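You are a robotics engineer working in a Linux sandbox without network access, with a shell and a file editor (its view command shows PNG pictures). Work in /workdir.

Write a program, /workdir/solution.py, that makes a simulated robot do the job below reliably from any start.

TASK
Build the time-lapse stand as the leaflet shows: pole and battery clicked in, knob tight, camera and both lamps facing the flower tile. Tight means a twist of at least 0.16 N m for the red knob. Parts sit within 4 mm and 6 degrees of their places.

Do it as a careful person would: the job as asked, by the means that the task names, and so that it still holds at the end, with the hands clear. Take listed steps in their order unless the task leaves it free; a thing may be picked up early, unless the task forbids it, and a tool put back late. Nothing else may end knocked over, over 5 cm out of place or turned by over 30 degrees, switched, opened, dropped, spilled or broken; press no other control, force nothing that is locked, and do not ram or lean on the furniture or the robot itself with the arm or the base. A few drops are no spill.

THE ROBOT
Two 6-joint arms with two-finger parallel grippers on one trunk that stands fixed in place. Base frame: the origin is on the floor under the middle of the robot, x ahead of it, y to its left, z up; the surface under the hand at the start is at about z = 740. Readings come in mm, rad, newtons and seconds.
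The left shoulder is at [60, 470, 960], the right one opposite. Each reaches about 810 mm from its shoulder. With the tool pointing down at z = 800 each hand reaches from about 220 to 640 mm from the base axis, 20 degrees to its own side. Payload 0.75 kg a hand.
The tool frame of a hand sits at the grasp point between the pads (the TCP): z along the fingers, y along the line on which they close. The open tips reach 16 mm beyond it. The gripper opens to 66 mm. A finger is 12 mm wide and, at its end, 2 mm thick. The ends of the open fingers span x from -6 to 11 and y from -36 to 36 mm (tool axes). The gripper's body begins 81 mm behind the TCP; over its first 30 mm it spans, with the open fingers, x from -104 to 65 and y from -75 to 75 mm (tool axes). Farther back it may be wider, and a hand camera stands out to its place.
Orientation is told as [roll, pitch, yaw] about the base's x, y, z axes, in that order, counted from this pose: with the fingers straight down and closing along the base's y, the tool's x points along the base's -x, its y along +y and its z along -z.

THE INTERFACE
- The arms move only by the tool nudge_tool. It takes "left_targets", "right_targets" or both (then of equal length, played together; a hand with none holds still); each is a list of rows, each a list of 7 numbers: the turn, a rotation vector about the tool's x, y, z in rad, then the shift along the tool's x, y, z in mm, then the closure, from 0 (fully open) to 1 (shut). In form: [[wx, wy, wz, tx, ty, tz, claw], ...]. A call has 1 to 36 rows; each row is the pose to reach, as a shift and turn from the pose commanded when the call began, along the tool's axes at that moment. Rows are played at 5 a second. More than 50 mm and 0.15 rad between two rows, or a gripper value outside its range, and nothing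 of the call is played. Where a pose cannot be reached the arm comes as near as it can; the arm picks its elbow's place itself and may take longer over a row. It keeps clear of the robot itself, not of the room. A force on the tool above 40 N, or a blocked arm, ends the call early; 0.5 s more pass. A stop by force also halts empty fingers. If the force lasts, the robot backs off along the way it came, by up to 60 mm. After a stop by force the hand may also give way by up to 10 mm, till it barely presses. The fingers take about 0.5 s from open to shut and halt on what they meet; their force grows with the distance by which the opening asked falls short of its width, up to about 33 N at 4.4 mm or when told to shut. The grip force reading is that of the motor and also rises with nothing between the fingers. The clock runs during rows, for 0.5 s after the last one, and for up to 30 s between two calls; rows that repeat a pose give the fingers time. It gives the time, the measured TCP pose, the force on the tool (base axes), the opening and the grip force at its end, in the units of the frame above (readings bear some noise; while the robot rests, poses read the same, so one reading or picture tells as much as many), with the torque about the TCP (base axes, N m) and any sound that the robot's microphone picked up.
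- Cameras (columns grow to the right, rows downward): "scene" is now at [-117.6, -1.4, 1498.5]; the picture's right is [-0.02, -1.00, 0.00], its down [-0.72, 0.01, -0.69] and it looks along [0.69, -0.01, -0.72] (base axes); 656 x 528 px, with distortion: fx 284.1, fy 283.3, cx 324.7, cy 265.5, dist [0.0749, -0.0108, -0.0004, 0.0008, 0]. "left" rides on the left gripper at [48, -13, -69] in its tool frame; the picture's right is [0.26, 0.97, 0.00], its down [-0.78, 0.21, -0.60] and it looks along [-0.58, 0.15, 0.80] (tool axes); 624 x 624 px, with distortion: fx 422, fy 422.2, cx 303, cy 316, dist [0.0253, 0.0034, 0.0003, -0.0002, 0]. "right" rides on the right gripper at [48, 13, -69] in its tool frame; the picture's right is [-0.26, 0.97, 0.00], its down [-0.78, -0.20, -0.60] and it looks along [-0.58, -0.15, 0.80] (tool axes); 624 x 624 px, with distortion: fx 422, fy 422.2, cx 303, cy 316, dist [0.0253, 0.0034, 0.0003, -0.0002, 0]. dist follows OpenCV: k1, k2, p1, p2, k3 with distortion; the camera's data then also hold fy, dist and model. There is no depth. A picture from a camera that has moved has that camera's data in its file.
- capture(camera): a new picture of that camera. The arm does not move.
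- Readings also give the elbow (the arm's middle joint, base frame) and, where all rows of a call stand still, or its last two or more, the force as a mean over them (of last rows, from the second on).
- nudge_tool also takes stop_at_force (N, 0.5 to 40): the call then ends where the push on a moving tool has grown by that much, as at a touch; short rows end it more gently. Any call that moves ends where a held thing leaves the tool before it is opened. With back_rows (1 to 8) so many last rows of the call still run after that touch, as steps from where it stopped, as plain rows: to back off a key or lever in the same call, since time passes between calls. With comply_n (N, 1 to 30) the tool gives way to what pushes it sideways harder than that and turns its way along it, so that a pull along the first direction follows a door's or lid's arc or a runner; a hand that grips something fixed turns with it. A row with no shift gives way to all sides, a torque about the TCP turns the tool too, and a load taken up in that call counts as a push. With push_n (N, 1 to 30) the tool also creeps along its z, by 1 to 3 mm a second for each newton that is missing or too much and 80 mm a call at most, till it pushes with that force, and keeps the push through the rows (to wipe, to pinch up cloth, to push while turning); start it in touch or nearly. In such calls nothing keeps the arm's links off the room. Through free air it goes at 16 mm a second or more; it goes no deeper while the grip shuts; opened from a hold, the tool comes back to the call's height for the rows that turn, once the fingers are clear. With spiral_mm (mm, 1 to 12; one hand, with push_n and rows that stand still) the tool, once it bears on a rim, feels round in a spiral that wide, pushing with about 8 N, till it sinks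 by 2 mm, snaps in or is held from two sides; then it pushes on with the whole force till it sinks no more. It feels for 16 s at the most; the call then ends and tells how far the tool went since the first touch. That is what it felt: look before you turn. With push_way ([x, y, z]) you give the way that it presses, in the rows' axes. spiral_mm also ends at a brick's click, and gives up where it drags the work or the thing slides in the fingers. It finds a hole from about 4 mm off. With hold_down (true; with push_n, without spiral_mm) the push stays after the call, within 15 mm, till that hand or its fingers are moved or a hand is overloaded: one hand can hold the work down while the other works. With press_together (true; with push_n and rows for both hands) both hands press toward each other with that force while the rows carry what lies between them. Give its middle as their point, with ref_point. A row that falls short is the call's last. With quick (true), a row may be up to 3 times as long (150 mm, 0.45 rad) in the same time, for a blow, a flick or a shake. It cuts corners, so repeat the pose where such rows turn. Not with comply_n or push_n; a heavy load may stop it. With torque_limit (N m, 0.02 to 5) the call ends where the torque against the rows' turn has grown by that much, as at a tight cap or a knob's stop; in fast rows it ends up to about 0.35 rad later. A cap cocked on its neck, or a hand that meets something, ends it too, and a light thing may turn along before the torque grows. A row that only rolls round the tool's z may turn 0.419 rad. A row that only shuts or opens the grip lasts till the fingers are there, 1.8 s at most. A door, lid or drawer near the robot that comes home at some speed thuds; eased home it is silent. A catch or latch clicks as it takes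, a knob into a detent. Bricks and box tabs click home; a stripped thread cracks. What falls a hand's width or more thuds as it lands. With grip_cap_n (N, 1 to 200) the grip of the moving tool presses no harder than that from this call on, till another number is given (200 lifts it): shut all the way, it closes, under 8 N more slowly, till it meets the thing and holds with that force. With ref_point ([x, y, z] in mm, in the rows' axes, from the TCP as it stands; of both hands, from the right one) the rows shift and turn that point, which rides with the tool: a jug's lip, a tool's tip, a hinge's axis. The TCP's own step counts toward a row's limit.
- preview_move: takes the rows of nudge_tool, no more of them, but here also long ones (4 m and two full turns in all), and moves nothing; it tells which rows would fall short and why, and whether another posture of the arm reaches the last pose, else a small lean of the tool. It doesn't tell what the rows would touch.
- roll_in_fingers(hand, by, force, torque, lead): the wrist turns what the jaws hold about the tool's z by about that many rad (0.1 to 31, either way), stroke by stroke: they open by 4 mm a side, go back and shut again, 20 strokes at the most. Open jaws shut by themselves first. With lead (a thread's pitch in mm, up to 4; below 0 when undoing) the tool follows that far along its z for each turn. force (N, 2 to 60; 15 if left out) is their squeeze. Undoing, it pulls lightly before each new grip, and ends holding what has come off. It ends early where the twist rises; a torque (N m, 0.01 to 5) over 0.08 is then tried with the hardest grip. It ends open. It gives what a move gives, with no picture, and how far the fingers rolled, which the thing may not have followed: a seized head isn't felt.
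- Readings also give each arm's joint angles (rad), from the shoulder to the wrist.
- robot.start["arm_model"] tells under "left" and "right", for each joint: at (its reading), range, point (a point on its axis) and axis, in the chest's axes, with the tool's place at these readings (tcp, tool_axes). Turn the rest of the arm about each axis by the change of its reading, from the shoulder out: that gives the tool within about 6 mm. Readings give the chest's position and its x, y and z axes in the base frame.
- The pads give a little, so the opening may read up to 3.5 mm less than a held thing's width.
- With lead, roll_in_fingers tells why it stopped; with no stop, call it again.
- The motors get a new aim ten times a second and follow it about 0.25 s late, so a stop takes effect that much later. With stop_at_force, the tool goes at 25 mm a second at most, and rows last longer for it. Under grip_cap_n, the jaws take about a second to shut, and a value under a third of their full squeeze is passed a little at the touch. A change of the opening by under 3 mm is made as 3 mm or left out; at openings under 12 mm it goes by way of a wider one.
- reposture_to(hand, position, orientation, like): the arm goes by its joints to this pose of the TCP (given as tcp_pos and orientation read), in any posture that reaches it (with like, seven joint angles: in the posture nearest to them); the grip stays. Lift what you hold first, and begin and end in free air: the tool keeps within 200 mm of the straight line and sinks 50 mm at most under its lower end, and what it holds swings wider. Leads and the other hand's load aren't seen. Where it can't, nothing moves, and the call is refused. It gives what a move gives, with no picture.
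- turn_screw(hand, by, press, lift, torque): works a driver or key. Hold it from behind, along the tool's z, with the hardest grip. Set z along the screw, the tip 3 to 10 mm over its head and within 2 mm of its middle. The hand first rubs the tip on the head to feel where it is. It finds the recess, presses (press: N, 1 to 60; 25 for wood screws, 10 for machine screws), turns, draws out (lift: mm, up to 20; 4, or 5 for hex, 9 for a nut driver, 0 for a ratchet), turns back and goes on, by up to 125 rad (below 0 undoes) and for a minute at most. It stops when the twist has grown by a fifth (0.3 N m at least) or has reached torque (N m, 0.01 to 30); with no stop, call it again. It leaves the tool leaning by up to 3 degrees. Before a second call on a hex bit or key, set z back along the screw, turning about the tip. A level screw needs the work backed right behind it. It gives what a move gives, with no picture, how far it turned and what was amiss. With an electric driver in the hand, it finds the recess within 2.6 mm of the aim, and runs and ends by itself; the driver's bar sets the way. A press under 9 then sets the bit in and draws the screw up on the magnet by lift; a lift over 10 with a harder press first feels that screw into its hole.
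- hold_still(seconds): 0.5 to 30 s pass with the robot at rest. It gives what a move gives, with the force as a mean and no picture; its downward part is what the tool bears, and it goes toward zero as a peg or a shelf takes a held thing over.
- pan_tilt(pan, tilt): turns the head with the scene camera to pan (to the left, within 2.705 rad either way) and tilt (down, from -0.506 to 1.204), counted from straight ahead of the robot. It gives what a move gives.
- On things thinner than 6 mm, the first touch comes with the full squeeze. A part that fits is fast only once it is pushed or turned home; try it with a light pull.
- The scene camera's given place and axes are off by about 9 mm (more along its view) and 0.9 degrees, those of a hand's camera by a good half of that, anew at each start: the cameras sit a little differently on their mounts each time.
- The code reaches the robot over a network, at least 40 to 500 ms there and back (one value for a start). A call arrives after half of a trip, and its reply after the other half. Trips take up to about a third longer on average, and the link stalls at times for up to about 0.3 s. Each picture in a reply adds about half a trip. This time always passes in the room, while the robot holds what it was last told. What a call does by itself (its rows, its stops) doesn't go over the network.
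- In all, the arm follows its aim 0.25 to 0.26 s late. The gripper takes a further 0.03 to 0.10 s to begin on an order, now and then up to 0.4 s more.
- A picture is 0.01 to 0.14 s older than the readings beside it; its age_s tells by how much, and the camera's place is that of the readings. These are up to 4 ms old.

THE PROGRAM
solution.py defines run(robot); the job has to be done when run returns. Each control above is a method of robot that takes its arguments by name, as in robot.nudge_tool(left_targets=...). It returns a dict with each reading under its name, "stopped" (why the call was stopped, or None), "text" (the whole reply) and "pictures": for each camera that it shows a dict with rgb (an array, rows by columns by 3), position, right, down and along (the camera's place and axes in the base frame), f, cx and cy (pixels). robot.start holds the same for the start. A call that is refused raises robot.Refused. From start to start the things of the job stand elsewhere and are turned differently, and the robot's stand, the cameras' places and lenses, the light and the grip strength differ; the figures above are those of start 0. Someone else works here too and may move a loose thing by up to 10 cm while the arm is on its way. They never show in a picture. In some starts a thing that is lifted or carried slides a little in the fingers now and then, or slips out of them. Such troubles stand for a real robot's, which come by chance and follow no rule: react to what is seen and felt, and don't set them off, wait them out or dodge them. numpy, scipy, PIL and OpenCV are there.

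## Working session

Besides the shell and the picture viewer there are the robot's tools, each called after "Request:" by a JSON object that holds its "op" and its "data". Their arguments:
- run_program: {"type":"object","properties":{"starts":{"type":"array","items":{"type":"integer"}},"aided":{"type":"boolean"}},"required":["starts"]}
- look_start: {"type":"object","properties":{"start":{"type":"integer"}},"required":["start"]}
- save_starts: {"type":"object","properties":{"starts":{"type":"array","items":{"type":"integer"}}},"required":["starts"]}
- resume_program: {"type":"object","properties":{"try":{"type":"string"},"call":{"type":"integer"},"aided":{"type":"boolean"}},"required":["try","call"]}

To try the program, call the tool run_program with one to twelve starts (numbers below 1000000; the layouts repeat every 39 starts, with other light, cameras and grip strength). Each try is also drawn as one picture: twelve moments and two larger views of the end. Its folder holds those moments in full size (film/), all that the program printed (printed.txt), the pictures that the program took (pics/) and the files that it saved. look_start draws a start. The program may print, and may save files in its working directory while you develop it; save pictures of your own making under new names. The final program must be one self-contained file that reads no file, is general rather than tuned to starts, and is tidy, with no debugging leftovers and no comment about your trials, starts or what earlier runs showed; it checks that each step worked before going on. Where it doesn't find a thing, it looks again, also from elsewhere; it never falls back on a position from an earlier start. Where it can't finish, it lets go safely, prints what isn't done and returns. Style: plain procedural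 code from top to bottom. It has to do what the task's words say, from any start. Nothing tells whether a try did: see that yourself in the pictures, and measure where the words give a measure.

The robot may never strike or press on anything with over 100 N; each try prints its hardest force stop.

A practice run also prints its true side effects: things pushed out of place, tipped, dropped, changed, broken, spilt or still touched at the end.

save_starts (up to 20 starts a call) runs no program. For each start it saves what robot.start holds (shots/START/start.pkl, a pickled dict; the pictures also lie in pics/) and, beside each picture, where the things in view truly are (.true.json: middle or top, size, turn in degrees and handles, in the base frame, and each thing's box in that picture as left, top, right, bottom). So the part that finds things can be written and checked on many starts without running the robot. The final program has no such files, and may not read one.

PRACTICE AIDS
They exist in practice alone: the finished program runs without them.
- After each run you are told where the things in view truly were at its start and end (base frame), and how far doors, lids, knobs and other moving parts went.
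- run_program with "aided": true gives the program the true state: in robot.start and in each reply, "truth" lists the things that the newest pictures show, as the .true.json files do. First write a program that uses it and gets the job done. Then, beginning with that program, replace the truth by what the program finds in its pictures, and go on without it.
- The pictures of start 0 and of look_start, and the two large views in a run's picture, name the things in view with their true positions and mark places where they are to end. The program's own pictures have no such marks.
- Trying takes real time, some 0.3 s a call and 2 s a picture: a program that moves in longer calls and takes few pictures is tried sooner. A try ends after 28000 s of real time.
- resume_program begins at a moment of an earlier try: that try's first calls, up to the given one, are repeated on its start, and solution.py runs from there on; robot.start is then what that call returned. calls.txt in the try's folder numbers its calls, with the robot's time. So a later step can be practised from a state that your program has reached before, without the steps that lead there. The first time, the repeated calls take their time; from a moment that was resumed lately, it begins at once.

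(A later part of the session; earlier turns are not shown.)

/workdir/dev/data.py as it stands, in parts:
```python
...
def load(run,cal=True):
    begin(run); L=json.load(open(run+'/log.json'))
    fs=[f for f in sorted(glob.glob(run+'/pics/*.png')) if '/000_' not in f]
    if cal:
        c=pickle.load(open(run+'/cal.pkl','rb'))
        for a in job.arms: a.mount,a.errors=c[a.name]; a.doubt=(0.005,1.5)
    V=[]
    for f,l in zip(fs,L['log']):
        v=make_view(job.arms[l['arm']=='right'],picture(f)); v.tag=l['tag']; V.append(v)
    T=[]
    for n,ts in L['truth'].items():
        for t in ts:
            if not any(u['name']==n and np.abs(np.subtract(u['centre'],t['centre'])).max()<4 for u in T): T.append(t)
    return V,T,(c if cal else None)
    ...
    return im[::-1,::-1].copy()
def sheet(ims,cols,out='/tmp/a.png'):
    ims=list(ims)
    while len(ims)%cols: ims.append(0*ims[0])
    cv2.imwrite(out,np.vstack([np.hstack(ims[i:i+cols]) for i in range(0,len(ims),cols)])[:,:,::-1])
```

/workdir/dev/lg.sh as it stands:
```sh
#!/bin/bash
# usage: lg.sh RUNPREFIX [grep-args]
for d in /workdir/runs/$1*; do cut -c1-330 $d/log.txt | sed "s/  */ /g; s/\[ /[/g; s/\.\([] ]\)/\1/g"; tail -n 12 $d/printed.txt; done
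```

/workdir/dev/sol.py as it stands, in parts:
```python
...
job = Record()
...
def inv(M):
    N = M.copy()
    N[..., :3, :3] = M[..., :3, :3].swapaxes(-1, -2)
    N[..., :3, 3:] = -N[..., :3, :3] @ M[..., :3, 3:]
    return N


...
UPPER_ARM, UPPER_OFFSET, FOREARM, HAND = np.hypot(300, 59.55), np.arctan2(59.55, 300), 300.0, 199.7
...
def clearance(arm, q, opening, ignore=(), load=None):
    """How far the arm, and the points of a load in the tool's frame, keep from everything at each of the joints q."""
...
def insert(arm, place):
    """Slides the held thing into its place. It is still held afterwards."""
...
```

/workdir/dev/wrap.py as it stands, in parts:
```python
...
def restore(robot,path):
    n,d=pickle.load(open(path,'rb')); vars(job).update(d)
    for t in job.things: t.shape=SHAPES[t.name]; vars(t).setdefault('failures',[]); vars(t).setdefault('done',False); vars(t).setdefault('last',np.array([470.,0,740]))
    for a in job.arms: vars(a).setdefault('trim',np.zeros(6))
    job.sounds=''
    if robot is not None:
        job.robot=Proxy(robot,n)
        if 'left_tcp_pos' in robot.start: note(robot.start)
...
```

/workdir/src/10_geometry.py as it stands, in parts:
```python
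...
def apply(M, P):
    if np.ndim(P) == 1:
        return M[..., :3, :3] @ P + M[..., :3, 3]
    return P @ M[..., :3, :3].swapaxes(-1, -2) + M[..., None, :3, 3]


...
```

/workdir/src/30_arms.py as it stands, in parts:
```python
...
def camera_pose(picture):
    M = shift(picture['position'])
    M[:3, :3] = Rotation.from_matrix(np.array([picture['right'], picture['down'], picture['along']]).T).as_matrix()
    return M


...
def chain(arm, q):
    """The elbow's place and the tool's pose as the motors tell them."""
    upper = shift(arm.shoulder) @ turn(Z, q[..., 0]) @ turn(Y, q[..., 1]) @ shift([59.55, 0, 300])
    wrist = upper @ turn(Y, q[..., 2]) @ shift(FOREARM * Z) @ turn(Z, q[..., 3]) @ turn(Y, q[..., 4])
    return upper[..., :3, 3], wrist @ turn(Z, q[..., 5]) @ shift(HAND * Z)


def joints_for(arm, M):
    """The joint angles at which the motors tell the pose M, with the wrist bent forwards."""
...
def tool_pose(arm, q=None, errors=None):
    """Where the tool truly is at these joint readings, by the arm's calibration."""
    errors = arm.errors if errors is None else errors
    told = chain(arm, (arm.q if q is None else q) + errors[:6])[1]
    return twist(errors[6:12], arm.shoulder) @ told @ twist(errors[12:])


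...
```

```bash
cd /workdir; dev/lg.sh 040 | head -120 | cut -c1-230
```

```text
[65] checkpoint survey
[65] base [481 -93 763] yaw 173 tilt 0
[65] lamp board [456 197 750] yaw -90 tilt 0
[65] boom board [470 -336 750] yaw -83 tilt 0
[65] leaflet [800 -86 872] yaw -78 tilt 0
[65] battery [446 243 762] yaw 89 tilt 1
[65] knob [388 85 755] yaw 21 tilt 54
[65] tile [388 -415 753] yaw -119 tilt 1
[65] camera [583 -364 762] yaw 15 tilt 2
[65] boom [466 -284 764] yaw -83 tilt 0
[65] pole [526 242 833] yaw -91 tilt 0
[65] lamp [511 198 756] yaw -67 tilt 82
[65] lamp [444 147 800] yaw -90 tilt 0
[65] weight [444 77 751] yaw -97 tilt 2
[69] lights 0 battery [445 241 762] yaw 90 tilt 1
[69] plan battery [445 241 762] yaw 90 tilt 1 8.2 l w26 z28 29>30 to [285 -123]; r w26 z31 0>0 to [396 -148]S
[71] seen battery 1.0 74 [-0.1 0 -0.1 1.1 0.6 0.5]
[75] closed left 26 25.4 [0.1 0.2 -0.2 0.2 1 -0.9]
[77] grip battery 0.97 74 [0 -0 0 1.5 0.2 -1.4]
[79] grip battery 0.98 74 [0 0 -0 -0 0 0]
[83] put down battery [-0.4 -0 0.5 2.4 -2 -1.5]
[91] lights 0 battery [287 -126 756] yaw 91 tilt 0
[91] plan battery [287 -126 756] yaw 91 tilt 0 3.25 r w26 z31 0>0 to [396 -148]S
[93] seen battery 0.99 103 [-1 -0.5 0.1 -0 1.3 0 ]
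[99] closed right 26 25.4 [-0.1 -0.2 0.2 1 0.4 0.5]
[101] grip battery 0.97 94 [-0.1 -0.2 0.1 0.1 -0 -1.4]
[103] grip battery 0.96 95 [0 -0.2 -0 0.2 0 -0.1]
[103] holder base None
[122] grip battery 0.92 95 [0 0 -0 -0 -0 0]
[122] holder base 0.93 102 [-0 0 0 -0.1 -0.1 -0.9]
[130] hover 3 [0.1 0.1 0 -0.2 1.1 -2.4]
[131] sunk {} 3.7 [-0.2 0.2 0.1 -0.5 -1.2 -3.7] [-0.4 0.9 3.9]
[132] nudge_tool {'push_n': 2, 'spiral_mm': 3} | the right went: [-0.3, -0.4, -3.6] / stopped in row 2 (right hand): it sank and bears again, or is held from two sides; 
[132] sunk {'spiral_mm': 3} 7.3 [-0.8 0.6 0.4 -0.7 -0.7 -7.3] [-2.5 -1.9 0.3]
[133] sunk {} 7.4 [-0.8 0.7 0.4 -0.9 -0.8 -7.4] [-2.9 -3.1 3.3]
[137] grip battery 0.92 95 [-0 -0 0 0.1 0 -0.1]
[137] holder base 0.95 84 [-0.1 0 0 -0.4 -0.4 -0.6]
[141] hover 1 [0.1 -0.3 0 0.8 -0.3 0.9]
[142] sunk {} 4.4 [-0.2 0.3 0.2 -0.7 -0.9 -4.4] [2.1 1.3 4.3]
[143] nudge_tool {'push_n': 2, 'spiral_mm': 3} | the right went: [-0.2, -0.2, -2.7] / stopped in row 2 (right hand): it sank and bears again, or is held from two sides; 
[143] sunk {'spiral_mm': 3} 7.1 [-0.5 0.7 0.2 -0.6 -0.9 -7.1] [-2.3 -2 -0.6]
[144] sunk {} 7.1 [-0.5 0.7 0.2 -0.6 -0.9 -7.1] [-4.5 -3.8 4.9]
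[148] grip battery 0.94 95 [-0 0 0 -0 0 0]
[148] holder base 0.96 80 [-0 0 0 -0.1 0.6 -0.5]
[152] hover 1 [0.3 -0.3 -0 -0 -0.5 -0.5]
[153] sunk {} 4.1 [0.2 -0.1 0.1 -0.6 -1.1 -4.1] [0.9 -0.2 6 ]
[154] nudge_tool {'push_n': 2, 'spiral_mm': 3} | the right went: [0.1, 0.0, -3.3] / stopped in row 2 (right hand): it sank and bears again, or is held from two sides; 
[154] sunk {'spiral_mm': 3} 7.5 [0.3 -0.3 0.2 -1 -1.1 -7.5] [-0.3 0.5 2 ]
[155] sunk {} 7.6 [0.3 -0.3 0.2 -1 -1.1 -7.6] [-0.4 0.1 3.3]
[159] grip battery 0.91 95 [0 0.1 0 0 0 -0 ]
[159] holder base 0.96 80 [-0.1 0.1 0 -0.8 -0.4 -0.6]
[163] hover 1 [0.1 -0.3 -0 1 -0.5 1.6]
[164] sunk {} 4.2 [-0.2 0.1 -0.1 -0.7 -1.1 -4.1] [0 -0.4 5.9]
[165] nudge_tool {'push_n': 2, 'spiral_mm': 3} | the right went: [0.2, 0.2, -2.9] / stopped in row 2 (right hand): it sank and bears again, or is held from two sides; 
[165] sunk {'spiral_mm': 3} 7.1 [0.2 -0.2 0.3 -1 -0.7 -7.1] [-2 -1.7 -0.4]
[166] sunk {} 7.2 [0.2 -0.2 0.3 -1 -0.8 -7.2] [-2.9 -2.3 2.9]
[170] grip battery 0.91 95 [-0 0.2 -0 -0 -0 -0 ]
[170] holder base 0.95 82 [-0.1 0 0 -0.5 -0.4 -0.4]
[174] hover 1 [-0.3 0.1 -0 -0.1 -0.5 -0.7]
[175] sunk {} 4.1 [-0.3 0.1 -0.2 -0.8 -1.2 -4 ] [0.9 0.9 5.1]
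[176] nudge_tool {'push_n': 2, 'spiral_mm': 3} | the right went: [-0.3, -0.3, -3.1] / stopped in row 2 (right hand): it sank and bears again, or is held from two sides; 
[176] sunk {'spiral_mm': 3} 6.9 [-0.7 0.7 0.1 -0.8 -0.7 -6.9] [-1.5 -0.9 -0.5]
[177] sunk {} 7.0 [-0.7 0.7 0.1 -0.9 -0.8 -7 ] [-3.9 -3 5.4]
[179] TROUBLE the battery would not go into its place
[186] grip battery 0.96 94 [-0 -0.1 -0 -0.2 0 0.1]
[191] put down battery [-0.7 0.5 -0.2 -3.5 -4.2 -0.8]
[198] lights 0 battery [312 -170 757] yaw 114 tilt 0
[198] plan battery [312 -170 757] yaw 114 tilt 0 3.41 r w26 z31 7>7 to [439 -176]S
[201] seen battery 0.99 75 [0 0 -0.1 -0.1 0.1 0.1]
[209] closed right 26 25.4 [-0 0.2 -0.2 -1.1 -1 -0.7]
[211] grip battery 0.97 96 [0 -0.3 0.1 0.4 -0.1 -0.2]
[213] grip battery 0.95 95 [-0 -0.1 -0 0.1 0 -0.1]
[213] holder base 0.94 81 [-0 0.1 0 -0.7 -0.4 -0.5]
[217] hover 1 [-0 -0.1 0.2 -0.3 -0.7 -0 ]
[218] sunk {} 4.2 [0 -0.1 -0.1 0.8 0.7 -4.2] [0.3 0.6 5.8]
[219] nudge_tool {'push_n': 2, 'spiral_mm': 3} | the right went: [-1.4, -1.5, -4.0]
[219] sunk {'spiral_mm': 3} 8.1 [1.1 -1.1 1 0.2 -0.2 -8.1] [4.5 4.3 9.5]
[222] press 6 [4.6 4.2 15.9] [-0.14, 0.04, -0.03] [-0 -0.1 0 -0.1 -0.1 -0.1] [-0.6 15.9 12.2 4.4 4.1 -2.5] [699 578.8 1653.9 -131.6 787.2 -2236.9]
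[223] press 12 [1.5 0.7 18.9] [0.08, -0.27, 0.11] [-0 -0.1 0 -0.1 -0.1 -0.7] [-0.6 24.8 16.8 7 7.5 -2.7] [699 580 1654.2 -131.8 785.8 -2236.6]
[224] press 18 [2 1.3 23.2] [-0.09, -0.03, 0.01] [-0 -0.1 0 0 -0.3 -1.3] [-0.1 33.7 21.3 8.4 10.4 -2.5] [698.5 581.1 1654.6 -131.9 784.2 -2236.9]
[225] nudge_tool {} | heard: snap
[225] press 24 [7.3 5.3 26.1] [-0.12, 0.13, -0.07] [-0 -0.1 0 0.1 -0.2 -4.3] [-0.1 37.3 25.8 10.2 18.5 -3.8] [698.5 587.6 1655 -132.8 777.4 -2235.6]
[230] holder base 0.98 109 [-0 0.1 0 -0.5 -0.3 -0.3]
[230] sits battery 0.96 63 [2 -1 0.1 0.4 0.2 0.8]
[230] checkpoint 0battery
[234] plan tile [387 -416 753] yaw -119 tilt 0 6.05 r w56 z19 22>22 to [525 -83]S
[236] seen tile 1.0 112 [0.2 0 -0.1 0 0.2 0.1]
[246] closed right 56 54.9 [-0.1 0 -0.2 0.1 -0.7 -0.4]
[248] grip tile 0.97 112 [-0 0.1 0.1 -0.2 -0.1 -0.9]
[250] grip tile 0.98 112 [0 -0.2 -0 0.2 0.1 -0.3]
[250] holder base 0.97 181 [-0 -0.1 -0 0 -0.1 -0.3]
[262] hover 5 [-0.4 0.1 -0.2 -1.2 -1.7 -2.6]
[263] sunk {} 2.3 [-0.6 0.1 0.1 -1.2 -2 -2.3] [-3.1 -2.8 8.4]
[264] nudge_tool {'push_n': 2, 'spiral_mm': 3} | the right went: [-0.5, -1.0, -2.1] / stopped in row 2 (right hand): it sank and bears again, or is held from two sides; 
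[264] sunk {'spiral_mm': 3} 4.2 [-2.5 -0.1 -0.1 -0.6 -1.6 -4.2] [-5.5 -3 0.4]
[265] sunk {} 4.3 [-2.8 0 0.1 -1.1 -1.9 -4.3] [-11.3 -7.5 6.8]
[269] grip tile 0.98 112 [0 -1.3 -0 0.2 -0 -0.2]
[269] holder base 0.97 172 [-0 -0 0 0.1 -0.1 -0.3]
[275] hover 2 [-0.1 0 0.2 -0.5 -0.4 0.2]
[276] sunk {} 2.6 [-0.6 0 -0.1 -0.7 -1.9 -2.6] [-2.5 -2.9 7.5]
[277] nudge_tool {'push_n': 2, 'spiral_mm': 3} | the right went: [0.1, 0.0, -1.5] / stopped in row 2 (right hand): it sank and bears again, or is held from two sides; 
[277] sunk {'spiral_mm': 3} 4.1 [-0.2 -0.1 0.1 -0.4 -1.5 -4.1] [7.4 4.3 3.6]
[278] sunk {} 4.2 [-0.4 -0 0.1 -0.5 -1.6 -4.2] [3.8 0.5 6.1]
[282] grip tile 0.98 112 [0 -0.2 -0 0 -0.1 0.1]
[282] holder base 0.97 138 [-0 -0.1 -0 0 -0 -0.2]
[288] hover 2 [0.2 -0.2 -0.3 1 0.4 -1.2]
[289] sunk {} 4.1 [-0.5 -0.1 0 -0.3 -1.3 -4.1] [-6.9 -5.1 8.1]
[290] nudge_tool {'push_n': 2, 'spiral_mm': 3} | the right went: [0.0, -0.2, 0.0]
[290] sunk {'spiral_mm': 3} 4.1 [-0.5 -0.1 -0.4 -0.5 -1.1 -4.1] [6.1 0.2 9.7]
[291] sunk {} 4.1 [-0.5 -0.1 -0.4 -0.4 -1.1 -4.1] [6.5 2.7 4.8]
[295] grip tile 1.0 112 [0 0.3 -0 -0.1 0 0.1]
[295] holder base 0.97 158 [0 -0 -0 -0.1 -0.2 -0.3]
[301] hover 2 [-0.1 0.3 0 -0.1 -1 -3.3]
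[302] sunk {} 3.7 [-0.4 0.6 -0 -0.5 -1.2 -3.7] [0.3 -0.6 5.2]
[303] nudge_tool {'push_n': 2, 'spiral_mm': 3} | the right went: [-1.7, -1.7, -0.1]
[303] sunk {'spiral_mm': 3} 3.7 [-1.5 0.4 -0 0.9 0.2 -3.7] [2.3 1.5 8.6]
[304] sunk {} 3.7 [-1.5 0.4 -0 1 0.2 -3.7] [4 2.6 5 ]
[308] grip tile 0.98 112 [0 0.5 -0 0.1 0 0.1]
[308] holder base 0.97 164 [0 -0 -0 -0.2 -0.2 0.1]
[316] hover 3 [0.1 -0.1 0.1 -0.8 0.7 -0.3]
```

```bash
cd /workdir; dev/lg.sh 040 | tail -n +120 | grep -v "nudge_tool {'push_n': 2\|\] grip\|\] holder base 0.9" | cut -c1-200 | grep -v "sunk\|hover" | head -90
```

```text
[332] TROUBLE the tile would not go into its place
[344] put down tile [-0.7 0.5 0.1 -2.4 -3.7 -0.5]
[351] plan tile [322 -72 747] yaw -108 tilt 1 6.19 r w56 z20 15>15 to [521 -86]S
[353] TROUBLE the tile is not where it was
[361] plan tile [323 -72 746] yaw -108 tilt 1 6.7 r w56 z20 15>15 to [521 -86]S
[363] seen tile 1.0 112 [0.2 -0.4 0.1 0.1 0.8 1.3]
[368] closed right 56 54.9 [-0 0.1 0.1 1.2 -0.1 -0.5]
[383] press 4 [5.1 4.3 14.4] [-0.12, 0.16, 0.09] [0.3 -0.2 0.1 -0 -0.1 -0.2] [0.7 14.9 6.3 -5.3 4.8 3.3] [611.6 979.7 944.9 260.9 1038.6 2181.7]
[388] sits tile 0.94 112 [1 -1.7 0.4 0.2 0.8 -0.4]
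[388] checkpoint 1tile
[392] plan lamp [512 198 755] yaw -66 tilt 82 1000.0 []
[392] or move boom [466 -286 764] yaw -84 tilt 0 107.06 r w32 z19 0>0 to [322 -397]
[392] or move pole [527 242 832] yaw -90 tilt 0 14.11 l w26 z62 52>37 to [432 391]
[392] or move lamp [444 147 801] yaw -91 tilt 0 11.4 l w44 z95 60>30 to [393 356]
[392] or move weight [444 77 751] yaw -97 tilt 0 92.46 l w38 z20 7>7 to [545 455]
[398] seen lamp 0.99 93 [0.1 -0.3 -0.2 1.2 0 0 ]
[405] closed left 44.0 43.0 [0 -0.2 0.1 1.5 -0.6 1 ]
[414] put down lamp [-0.1 0.3 -0.1 -3.1 -0.4 0.4]
[421] plan lamp [512 197 755] yaw -66 tilt 82 6.35 l w44 z95 21>60 to [420 -77]S
[423] seen lamp 0.94 77 [-1.3 -0.7 -0.4 0.1 0.6 -0.7]
[429] closed left 44.0 43.2 [0.1 0.1 0.1 -0.1 0.5 -0 ]
[447] press 4 [-0.5 0.5 13.3] [0.07, 0.04, 0.2] [0.2 -0.4 -0.1 0.6 -0.3 -0.3] [0.2 8 18.3 -18.2 -8.1 2.7] [-1248.7 1019.8 974.4 1299.3 985.6 -1766 ]
[452] sits lamp 0.99 90 [0.2 -0.1 -1.9 0.1 -0.3 -0.5]
[452] checkpoint 2lamp
[455] nudge_tool {} | the left wrist leant on something, up to 7 N
[456] plan lamp [405 407 756] yaw -18 tilt 90 9.67 l w44 z84 0>0 to [308 112]; r w44 z94 22>67 to [623 -95]S
[458] seen lamp 0.98 124 [-0.1 -0.2 -0.1 -0 0.3 0.2]
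[463] closed left 44.0 43.2 [-0.2 -0 -0.2 -0.1 -0.2 0.5]
[473] put down lamp [0.3 0.2 0 -0.2 3.3 -0.5]
[480] plan lamp [304 62 755] yaw 178 tilt 91 5.51 r w44 z94 23>67 to [623 -95]S
[482] TROUBLE the lamp is not where it was
[494] plan lamp [304 62 755] yaw 178 tilt 91 6.72 r w44 z94 23>67 to [623 -95]S
[497] seen lamp 0.95 81 [-0.5 0.7 0.6 -0.8 -0.6 -0.1]
[503] closed right 44.0 43.0 [0 -0.1 0.2 0.4 0.2 0.8]
[507] holder base None
[516] holder base None
[525] holder base None
[534] holder base None
[543] holder base None
[552] holder base None
[558] TROUBLE the lamp would not go into its place
[570] put down lamp [-0.2 0.6 -0.1 -3.3 -0.3 0.1]
[577] plan lamp [310 -357 754] yaw 178 tilt 90 7.87 r w44 z95 30>59 to [622 -95]S
[579] seen lamp 0.93 87 [0.2 0.4 0.3 -0.5 0.7 0.2]
[584] closed right 44.0 43.0 [-0.2 -0.1 0.2 0.4 -0.3 -0.1]
[589] holder base None
[598] holder base None
[607] holder base None
[616] holder base None
[625] holder base None
[634] holder base None
[640] TROUBLE the lamp would not go into its place
[651] put down lamp [-0.3 1 -0.3 -3.1 -1.1 -0.6]
[658] plan lamp [309 -373 755] yaw 178 tilt 90 9.08 r w44 z95 29>60 to [622 -95]S
[660] seen lamp 0.92 87 [0.7 0.6 0.1 -0.2 0.1 -0.6]
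[667] closed right 44.0 43.0 [-0.1 0.2 -0.1 -0.4 -0.2 0.7]
[672] holder base None
[681] holder base None
[690] holder base None
[699] holder base None
[708] holder base None
[717] holder base None
[723] TROUBLE the lamp would not go into its place
[735] put down lamp [0 0 -0 -1.5 0.1 0.9]
[742] plan lamp [293 -394 755] yaw -17 tilt 91 9.43 r w44 z85 8>7 to [325 -233]; r w44 z95 30>60 to [622 -95]S
[744] seen lamp 0.96 123 [1 0.1 -0.5 0.3 -1 0.3]
[748] closed right 44.0 43.0 [0.2 -0.2 -0.3 -0.2 -0.6 0.1]
[757] put down lamp [-0.5 0.2 0.2 -2.2 -2.6 0.1]
[764] plan lamp [314 -183 755] yaw 8 tilt 91 9.88 r w44 z84 0>0 to [290 -237]; r w44 z94 22>67 to [622 -95]S
[766] seen lamp 0.85 119 [0.3 0.4 -0.1 0.5 -1.1 0.5]
[772] closed right 44.0 43.0 [0.1 -0.2 -0 -0.6 -1 -1.4]
[781] put down lamp [-0.5 0.3 -0 -2 -2.8 -0.2]
[788] plan lamp [299 -188 755] yaw -13 tilt 90 9.73 r w44 z84 0>0 to [364 -367]; r w44 z95 30>60 to [622 -95]S
[790] seen lamp 0.95 125 [0.5 0.9 0.1 -0.5 -0 0.3]
[796] closed right 44.0 43.0 [-0.3 0.3 -0.1 -0.3 -0 -0.6]
[806] put down lamp [-0.1 0.5 0.2 -3.6 -1.2 0.1]
[813] plan lamp [408 -394 760] yaw -117 tilt 91 9.34 r w44 z84 1>0 to [330 -220]; r w44 z95 30>60 to [622 -95]S
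[815] seen lamp 0.98 124 [-1.1 -0.4 -0 -0.7 0.2 1.1]
[822] closed right 44.0 43.0 [0.2 -0.1 -0 0.7 0 1 ]
[832] put down lamp [-0.3 0.3 -0.1 -3.1 -2.4 -0.1]
[839] plan lamp [317 -169 755] yaw 8 tilt 91 9.94 r w44 z84 0>0 to [305 -305]; r w44 z95 29>60 to [622 -95]S
[841] seen lamp 0.86 124 [0.4 1.8 -0.2 0.2 -1 0.3]
[849] closed right 44.0 43.3 [0.5 -0.4 -0.2 2.2 1.3 1 ]
[858] put down lamp [-0.3 0.7 -0.2 -4.4 -1.5 0.9]
[865] plan lamp [310 -358 755] yaw -169 tilt 91 9.78 r w44 z85 8>7 to [314 75]; r w44 z94 22>67 to [622 -95]S
[867] seen lamp 0.96 123 [-0.7 -0.8 -0 -1 1.1 0.6]
[874] closed right 44.0 43.0 [-0.2 0.1 0.1 -0.1 -0.6 -1.8]
[883] put down lamp [-0.7 0.6 -0.1 -3.1 -5.2 -0.3]
[891] plan lamp [308 16 755] yaw 176 tilt 91 9.66 r w44 z85 8>7 to [309 -295]; r w44 z95 30>60 to [622 -95]S
[894] seen lamp 0.95 123 [-1.1 -0 0.5 -0.3 0.3 0.5]
```

View /workdir/runs/040_start22/film.png

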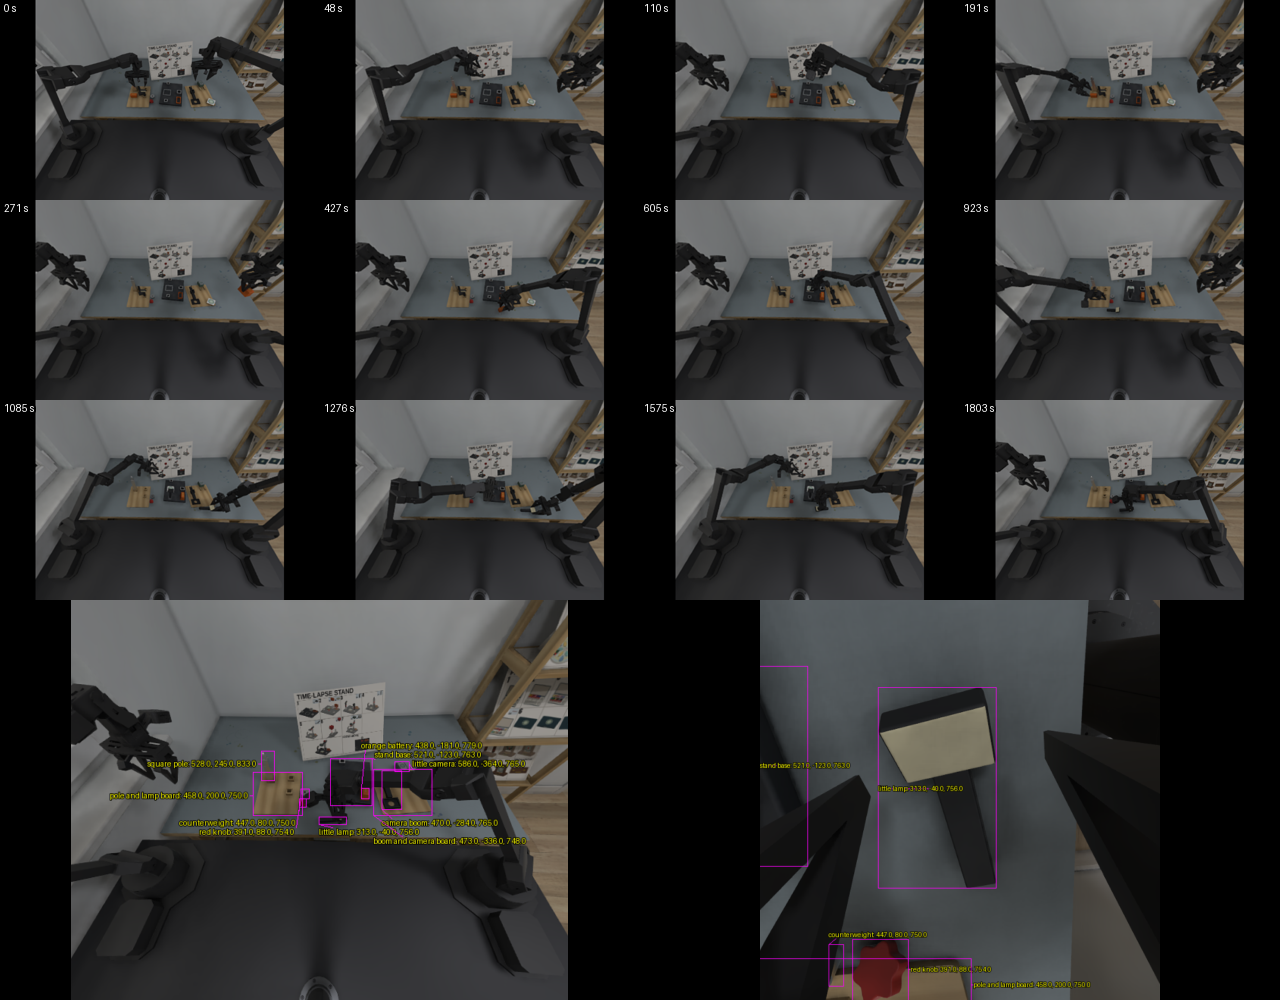

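```bash
cd /workdir; ls runs/040*/pics | grep png | sed -n '1,3p;$p'; grep -n capture runs/040*/calls.txt | awk -F: '{print NR-1, $2}' | grep -E " (353|482|507|589|454|456|447|440|434) " ; dev/lg.sh 040 | sed -n '/\[429\]/,/\[452\]/p' | cut -c1-200
```

```text
000_left.png
000_right.png
000_scene.png
999_right.png
70 353 693.8 s capture
88 434 823.9 s capture
90 454 864.7 s capture
91 456 867.9 s capture
97 482 912.3 s capture
102 507 952.0 s capture
125 589 1125.0 s capture
[429] closed left 44.0 43.2 [0.1 0.1 0.1 -0.1 0.5 -0 ]
[431] grip lamp 0.92 83 [0 0.9 0 1.5 0.1 -0.2]
[434] grip lamp 0.88 83 [-0 0 0 -0 0 -0]
[434] holder base 0.94 57 [-0.1 -0.1 -0 0.1 -0.2 0.7]
[442] hover 3 [0.2 0.1 -0 0.5 0.9 -2.6]
[443] sunk {} 1.4 [-0.8 0.2 -0.4 -2.5 -1.2 -1.4] [-2 4.4 4.6]
[444] nudge_tool {'push_n': 2, 'spiral_mm': 3} | the left went: [0.0, 2.5, -18.3] / stopped in row 2 (left hand): it sank and bears again, or is held from two sides; 
[444] sunk {'spiral_mm': 3} 19.9 [-1.2 0.1 -1 -0 -1.6 -19.9] [0.5 -3.4 -0.5]
[447] press 4 [-0.5 0.5 13.3] [0.07, 0.04, 0.2] [0.2 -0.4 -0.1 0.6 -0.3 -0.3] [0.2 8 18.3 -18.2 -8.1 2.7] [-1248.7 1019.8 974.4 1299.3 985.6 -1766 ]
[452] holder base 0.93 196 [-0.1 -0 -0 -0 -0.2 0.5]
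```

```bash
cd /workdir; cat > dev/pics.py <<'E'
import sys,glob,cv2,numpy as np,os
# usage: pics.py run cols size call...   (hand pictures, turned upright)
r=sorted(glob.glob('/workdir/runs/'+sys.argv[1]+'*'))[-1]; fs=sorted(glob.glob(r+'/pics/*.png'),key=lambda f:int(os.path.basename(f).split('_')[0])); cols,size=int(sys.argv[2]),int(sys.argv[3])
num=lambda f:int(os.path.basename(f).split('_')[0]); sel=[]
for i in sys.argv[4:]:
    a,b=map(int,i.split(':')) if ':' in i else (int(i),int(i))
    sel+=[f for f in fs if a<=num(f)<=b] or [f for f in fs if num(f)<=b][-1:]
ims=[]
for f in sel:
    im=cv2.imread(f); im=im if 'scene' in f else im[::-1,::-1]
    im=cv2.resize((255*(im/230.).clip(0,1)**0.7).astype(np.uint8),(size,size),interpolation=cv2.INTER_AREA); cv2.putText(im,f.split('/')[-1][:-4],(3,13),0,.45,(0,255,255)); ims.append(im)
while len(ims)%cols: ims.append(0*ims[0])
cv2.imwrite('/tmp/a.png',np.vstack([np.hstack(ims[i:i+cols]) for i in range(0,len(ims),cols)]))
E
python dev/pics.py 040 4 300 353 482 507 589 434 452 454 456
```

```text
(no output)
```

View /tmp/a.png

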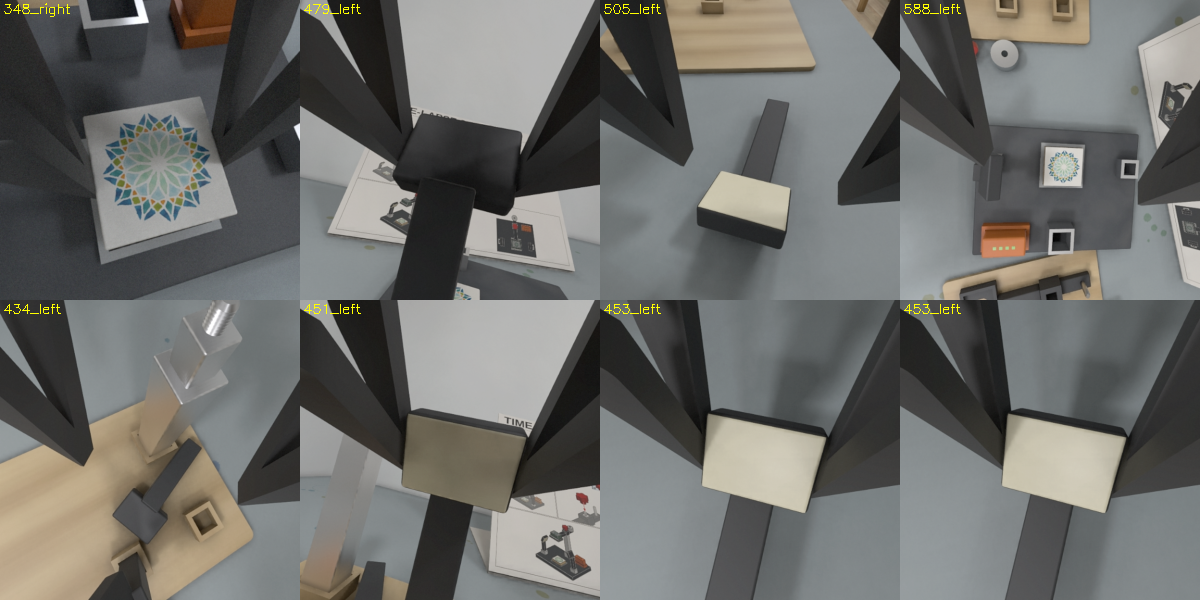

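```bash
cd /workdir; python - <<'E'
p='dev/pics.py'; s=open(p).read()
s=s.replace("num=lambda f:int(os.path.basename(f).split('_')[0]); sel=[]","caps=[int(l.split()[0]) for l in open(r+'/calls.txt') if 'capture' in l]; fs=fs[::-1]; N=dict(zip(fs,caps[::-1])); fs=fs[::-1]; num=lambda f:N.get(f,0); sel=[]")
s=s.replace("f.split('/')[-1][:-4]","'%d %s'%(num(f),f.split('_')[-1][:-4])")
open(p,'w').write(s)
E
python dev/pics.py 040 4 300 353 482 454 456
```

```text
(no output)
```

View /tmp/a.png

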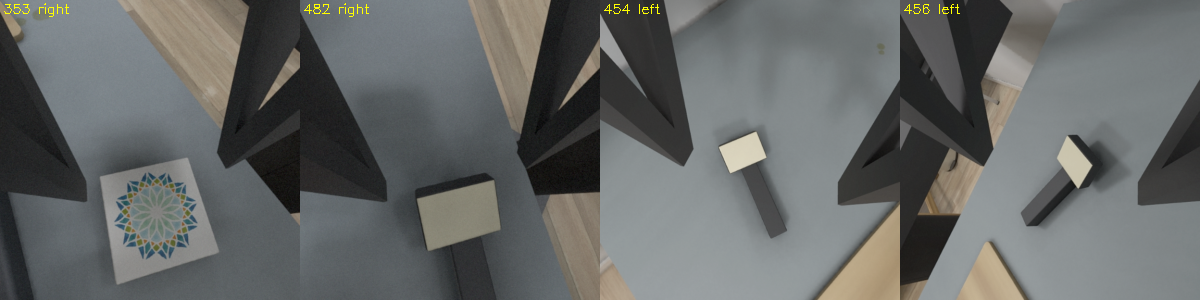

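```bash
cd /workdir; python - <<'E'
import sys,os; sys.path.insert(0,'/workdir/dev'); os.chdir('/tmp')
from wrap import *
restore(None,'/workdir/runs/040_start22/ck_2lamp.pkl')
r='/workdir/runs/040_start22'
fs=sorted(glob.glob(r+'/pics/*.png'),key=lambda f:int(os.path.basename(f).split('_')[0]))
caps=[int(l.split()[0]) for l in open(r+'/calls.txt') if 'capture' in l]; N=dict(zip(caps[::-1],fs[::-1]))
arm=job.arms[0]; Q=[]
for c in(454,456):
    d=json.load(open(N[c][:-3]+'json')); q=joints_for(arm,camera_pose(d)@inv(arm.camera)); Q.append(q); print(q,tool_pose(arm,q)[:3,3],chain(arm,q)[0],apply(tool_pose(arm,q),-HAND*Z))
print(clearance(arm,np.linspace(*Q,10),66))
import pickle
s=pickle.load(open('/workdir/shots/0/start.pkl','rb')); print([j['range'] for j in s['arm_model']['left']['joints']] if 'joints' in s['arm_model']['left'] else s['arm_model']['left'])
E
grep -h "leant" runs/*/log.txt runs/*/printed.txt | cut -c1-150 | sort | uniq -c | head
```

```text
[-0.06  0.24  1.86 -0.21  1.26 -0.5 ] [406.33 405.37 895.96] [ 190.27  462.65 1236.63] [ 453.91  454.59 1083.56]
[ 0.19  0.65  1.45 -0.48  1.54 -1.67] [478.95 453.24 862.83] [ 283.97  513.79 1163.64] [ 542.34  569.24 1012.52]
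[30.   30.   30.   30.   30.   30.   30.   30.   30.   29.72]
{'at': [0.72344, 0.18291, 0.0, 1.3933, -0.00052, 1.58074, 0.71908], 'range': [[-3.05433, 3.05433], [-1.81514, 1.22173], [0.0, 0.0], [0.03491, 3.10669], [-3.05433, 3.05433], [-1.8326, 2.19911], [-3.05433, 3.05433]], 'point': [[60.0, 470.0, -48.0], [60.0, 470.0, 0.0], [60.0, 470.0, 0.0], [144.8, 395.1, 284.2], [294.7, 262.7, 283.0], [369.7, 196.5, 282.5], [368.5, 197.7, 177.8]], 'axis': [[0.0, 0.0, -1.0], [0.6619, 0.7496, 0.0], [0.0, 0.0, 0.0], [0.6619, 0.7496, 0.0], [-0.7496, 0.6619, 0.0055], [0.6619, 0.7496, 0.0005], [0.0112, -0.0106, 0.9999]], 'slides': [False, False, False, False, False, False, False], 'tcp': [367.5, 198.7, 82.8], 'tool_axes': [[-0.9999, 0.0034, 0.0105], [0.0035, 0.9999, 0.0106], [-0.0104, 0.0106, -0.9999]]}
      1 [455]     nudge_tool {} | the left wrist leant on something, up to 7 N
```

```bash
cd /workdir; python - <<'E'
import sys,os; sys.path.insert(0,'/workdir/dev'); os.chdir('/tmp')
from wrap import *
ims=[]
for s in(22,0,5,13,30,35):
    st=pickle.load(open('/workdir/shots/%d/start.pkl'%s,'rb')); p=st['pictures']['scene']
    im=(255*(p['rgb'][...,::-1]/230.).clip(0,1)**0.7).astype(np.uint8).copy(); C=camera_pose(p)
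    K=np.array([[p['f'],0,p['cx']],[0,p['fy'],p['cy']],[0,0,1]])
    for y,col in((600,(0,0,255)),(-600,(0,0,255)),(700,(0,255,0)),(-700,(0,255,0))):
        P=apply(inv(C),np.array([[x,y,740.] for x in range(200,1001,100)])); px=cv2.projectPoints(P,np.zeros(3),np.zeros(3),K,np.array(p['dist']))[0][:,0]
        for u in px: cv2.circle(im,tuple(int(v) for v in u),2,col,-1)
    ims.append(im[100:430])
cv2.imwrite('/tmp/a.png',np.vstack([np.hstack(ims[i:i+2]) for i in(0,2,4)]))
E
```

```text
(no output)
```

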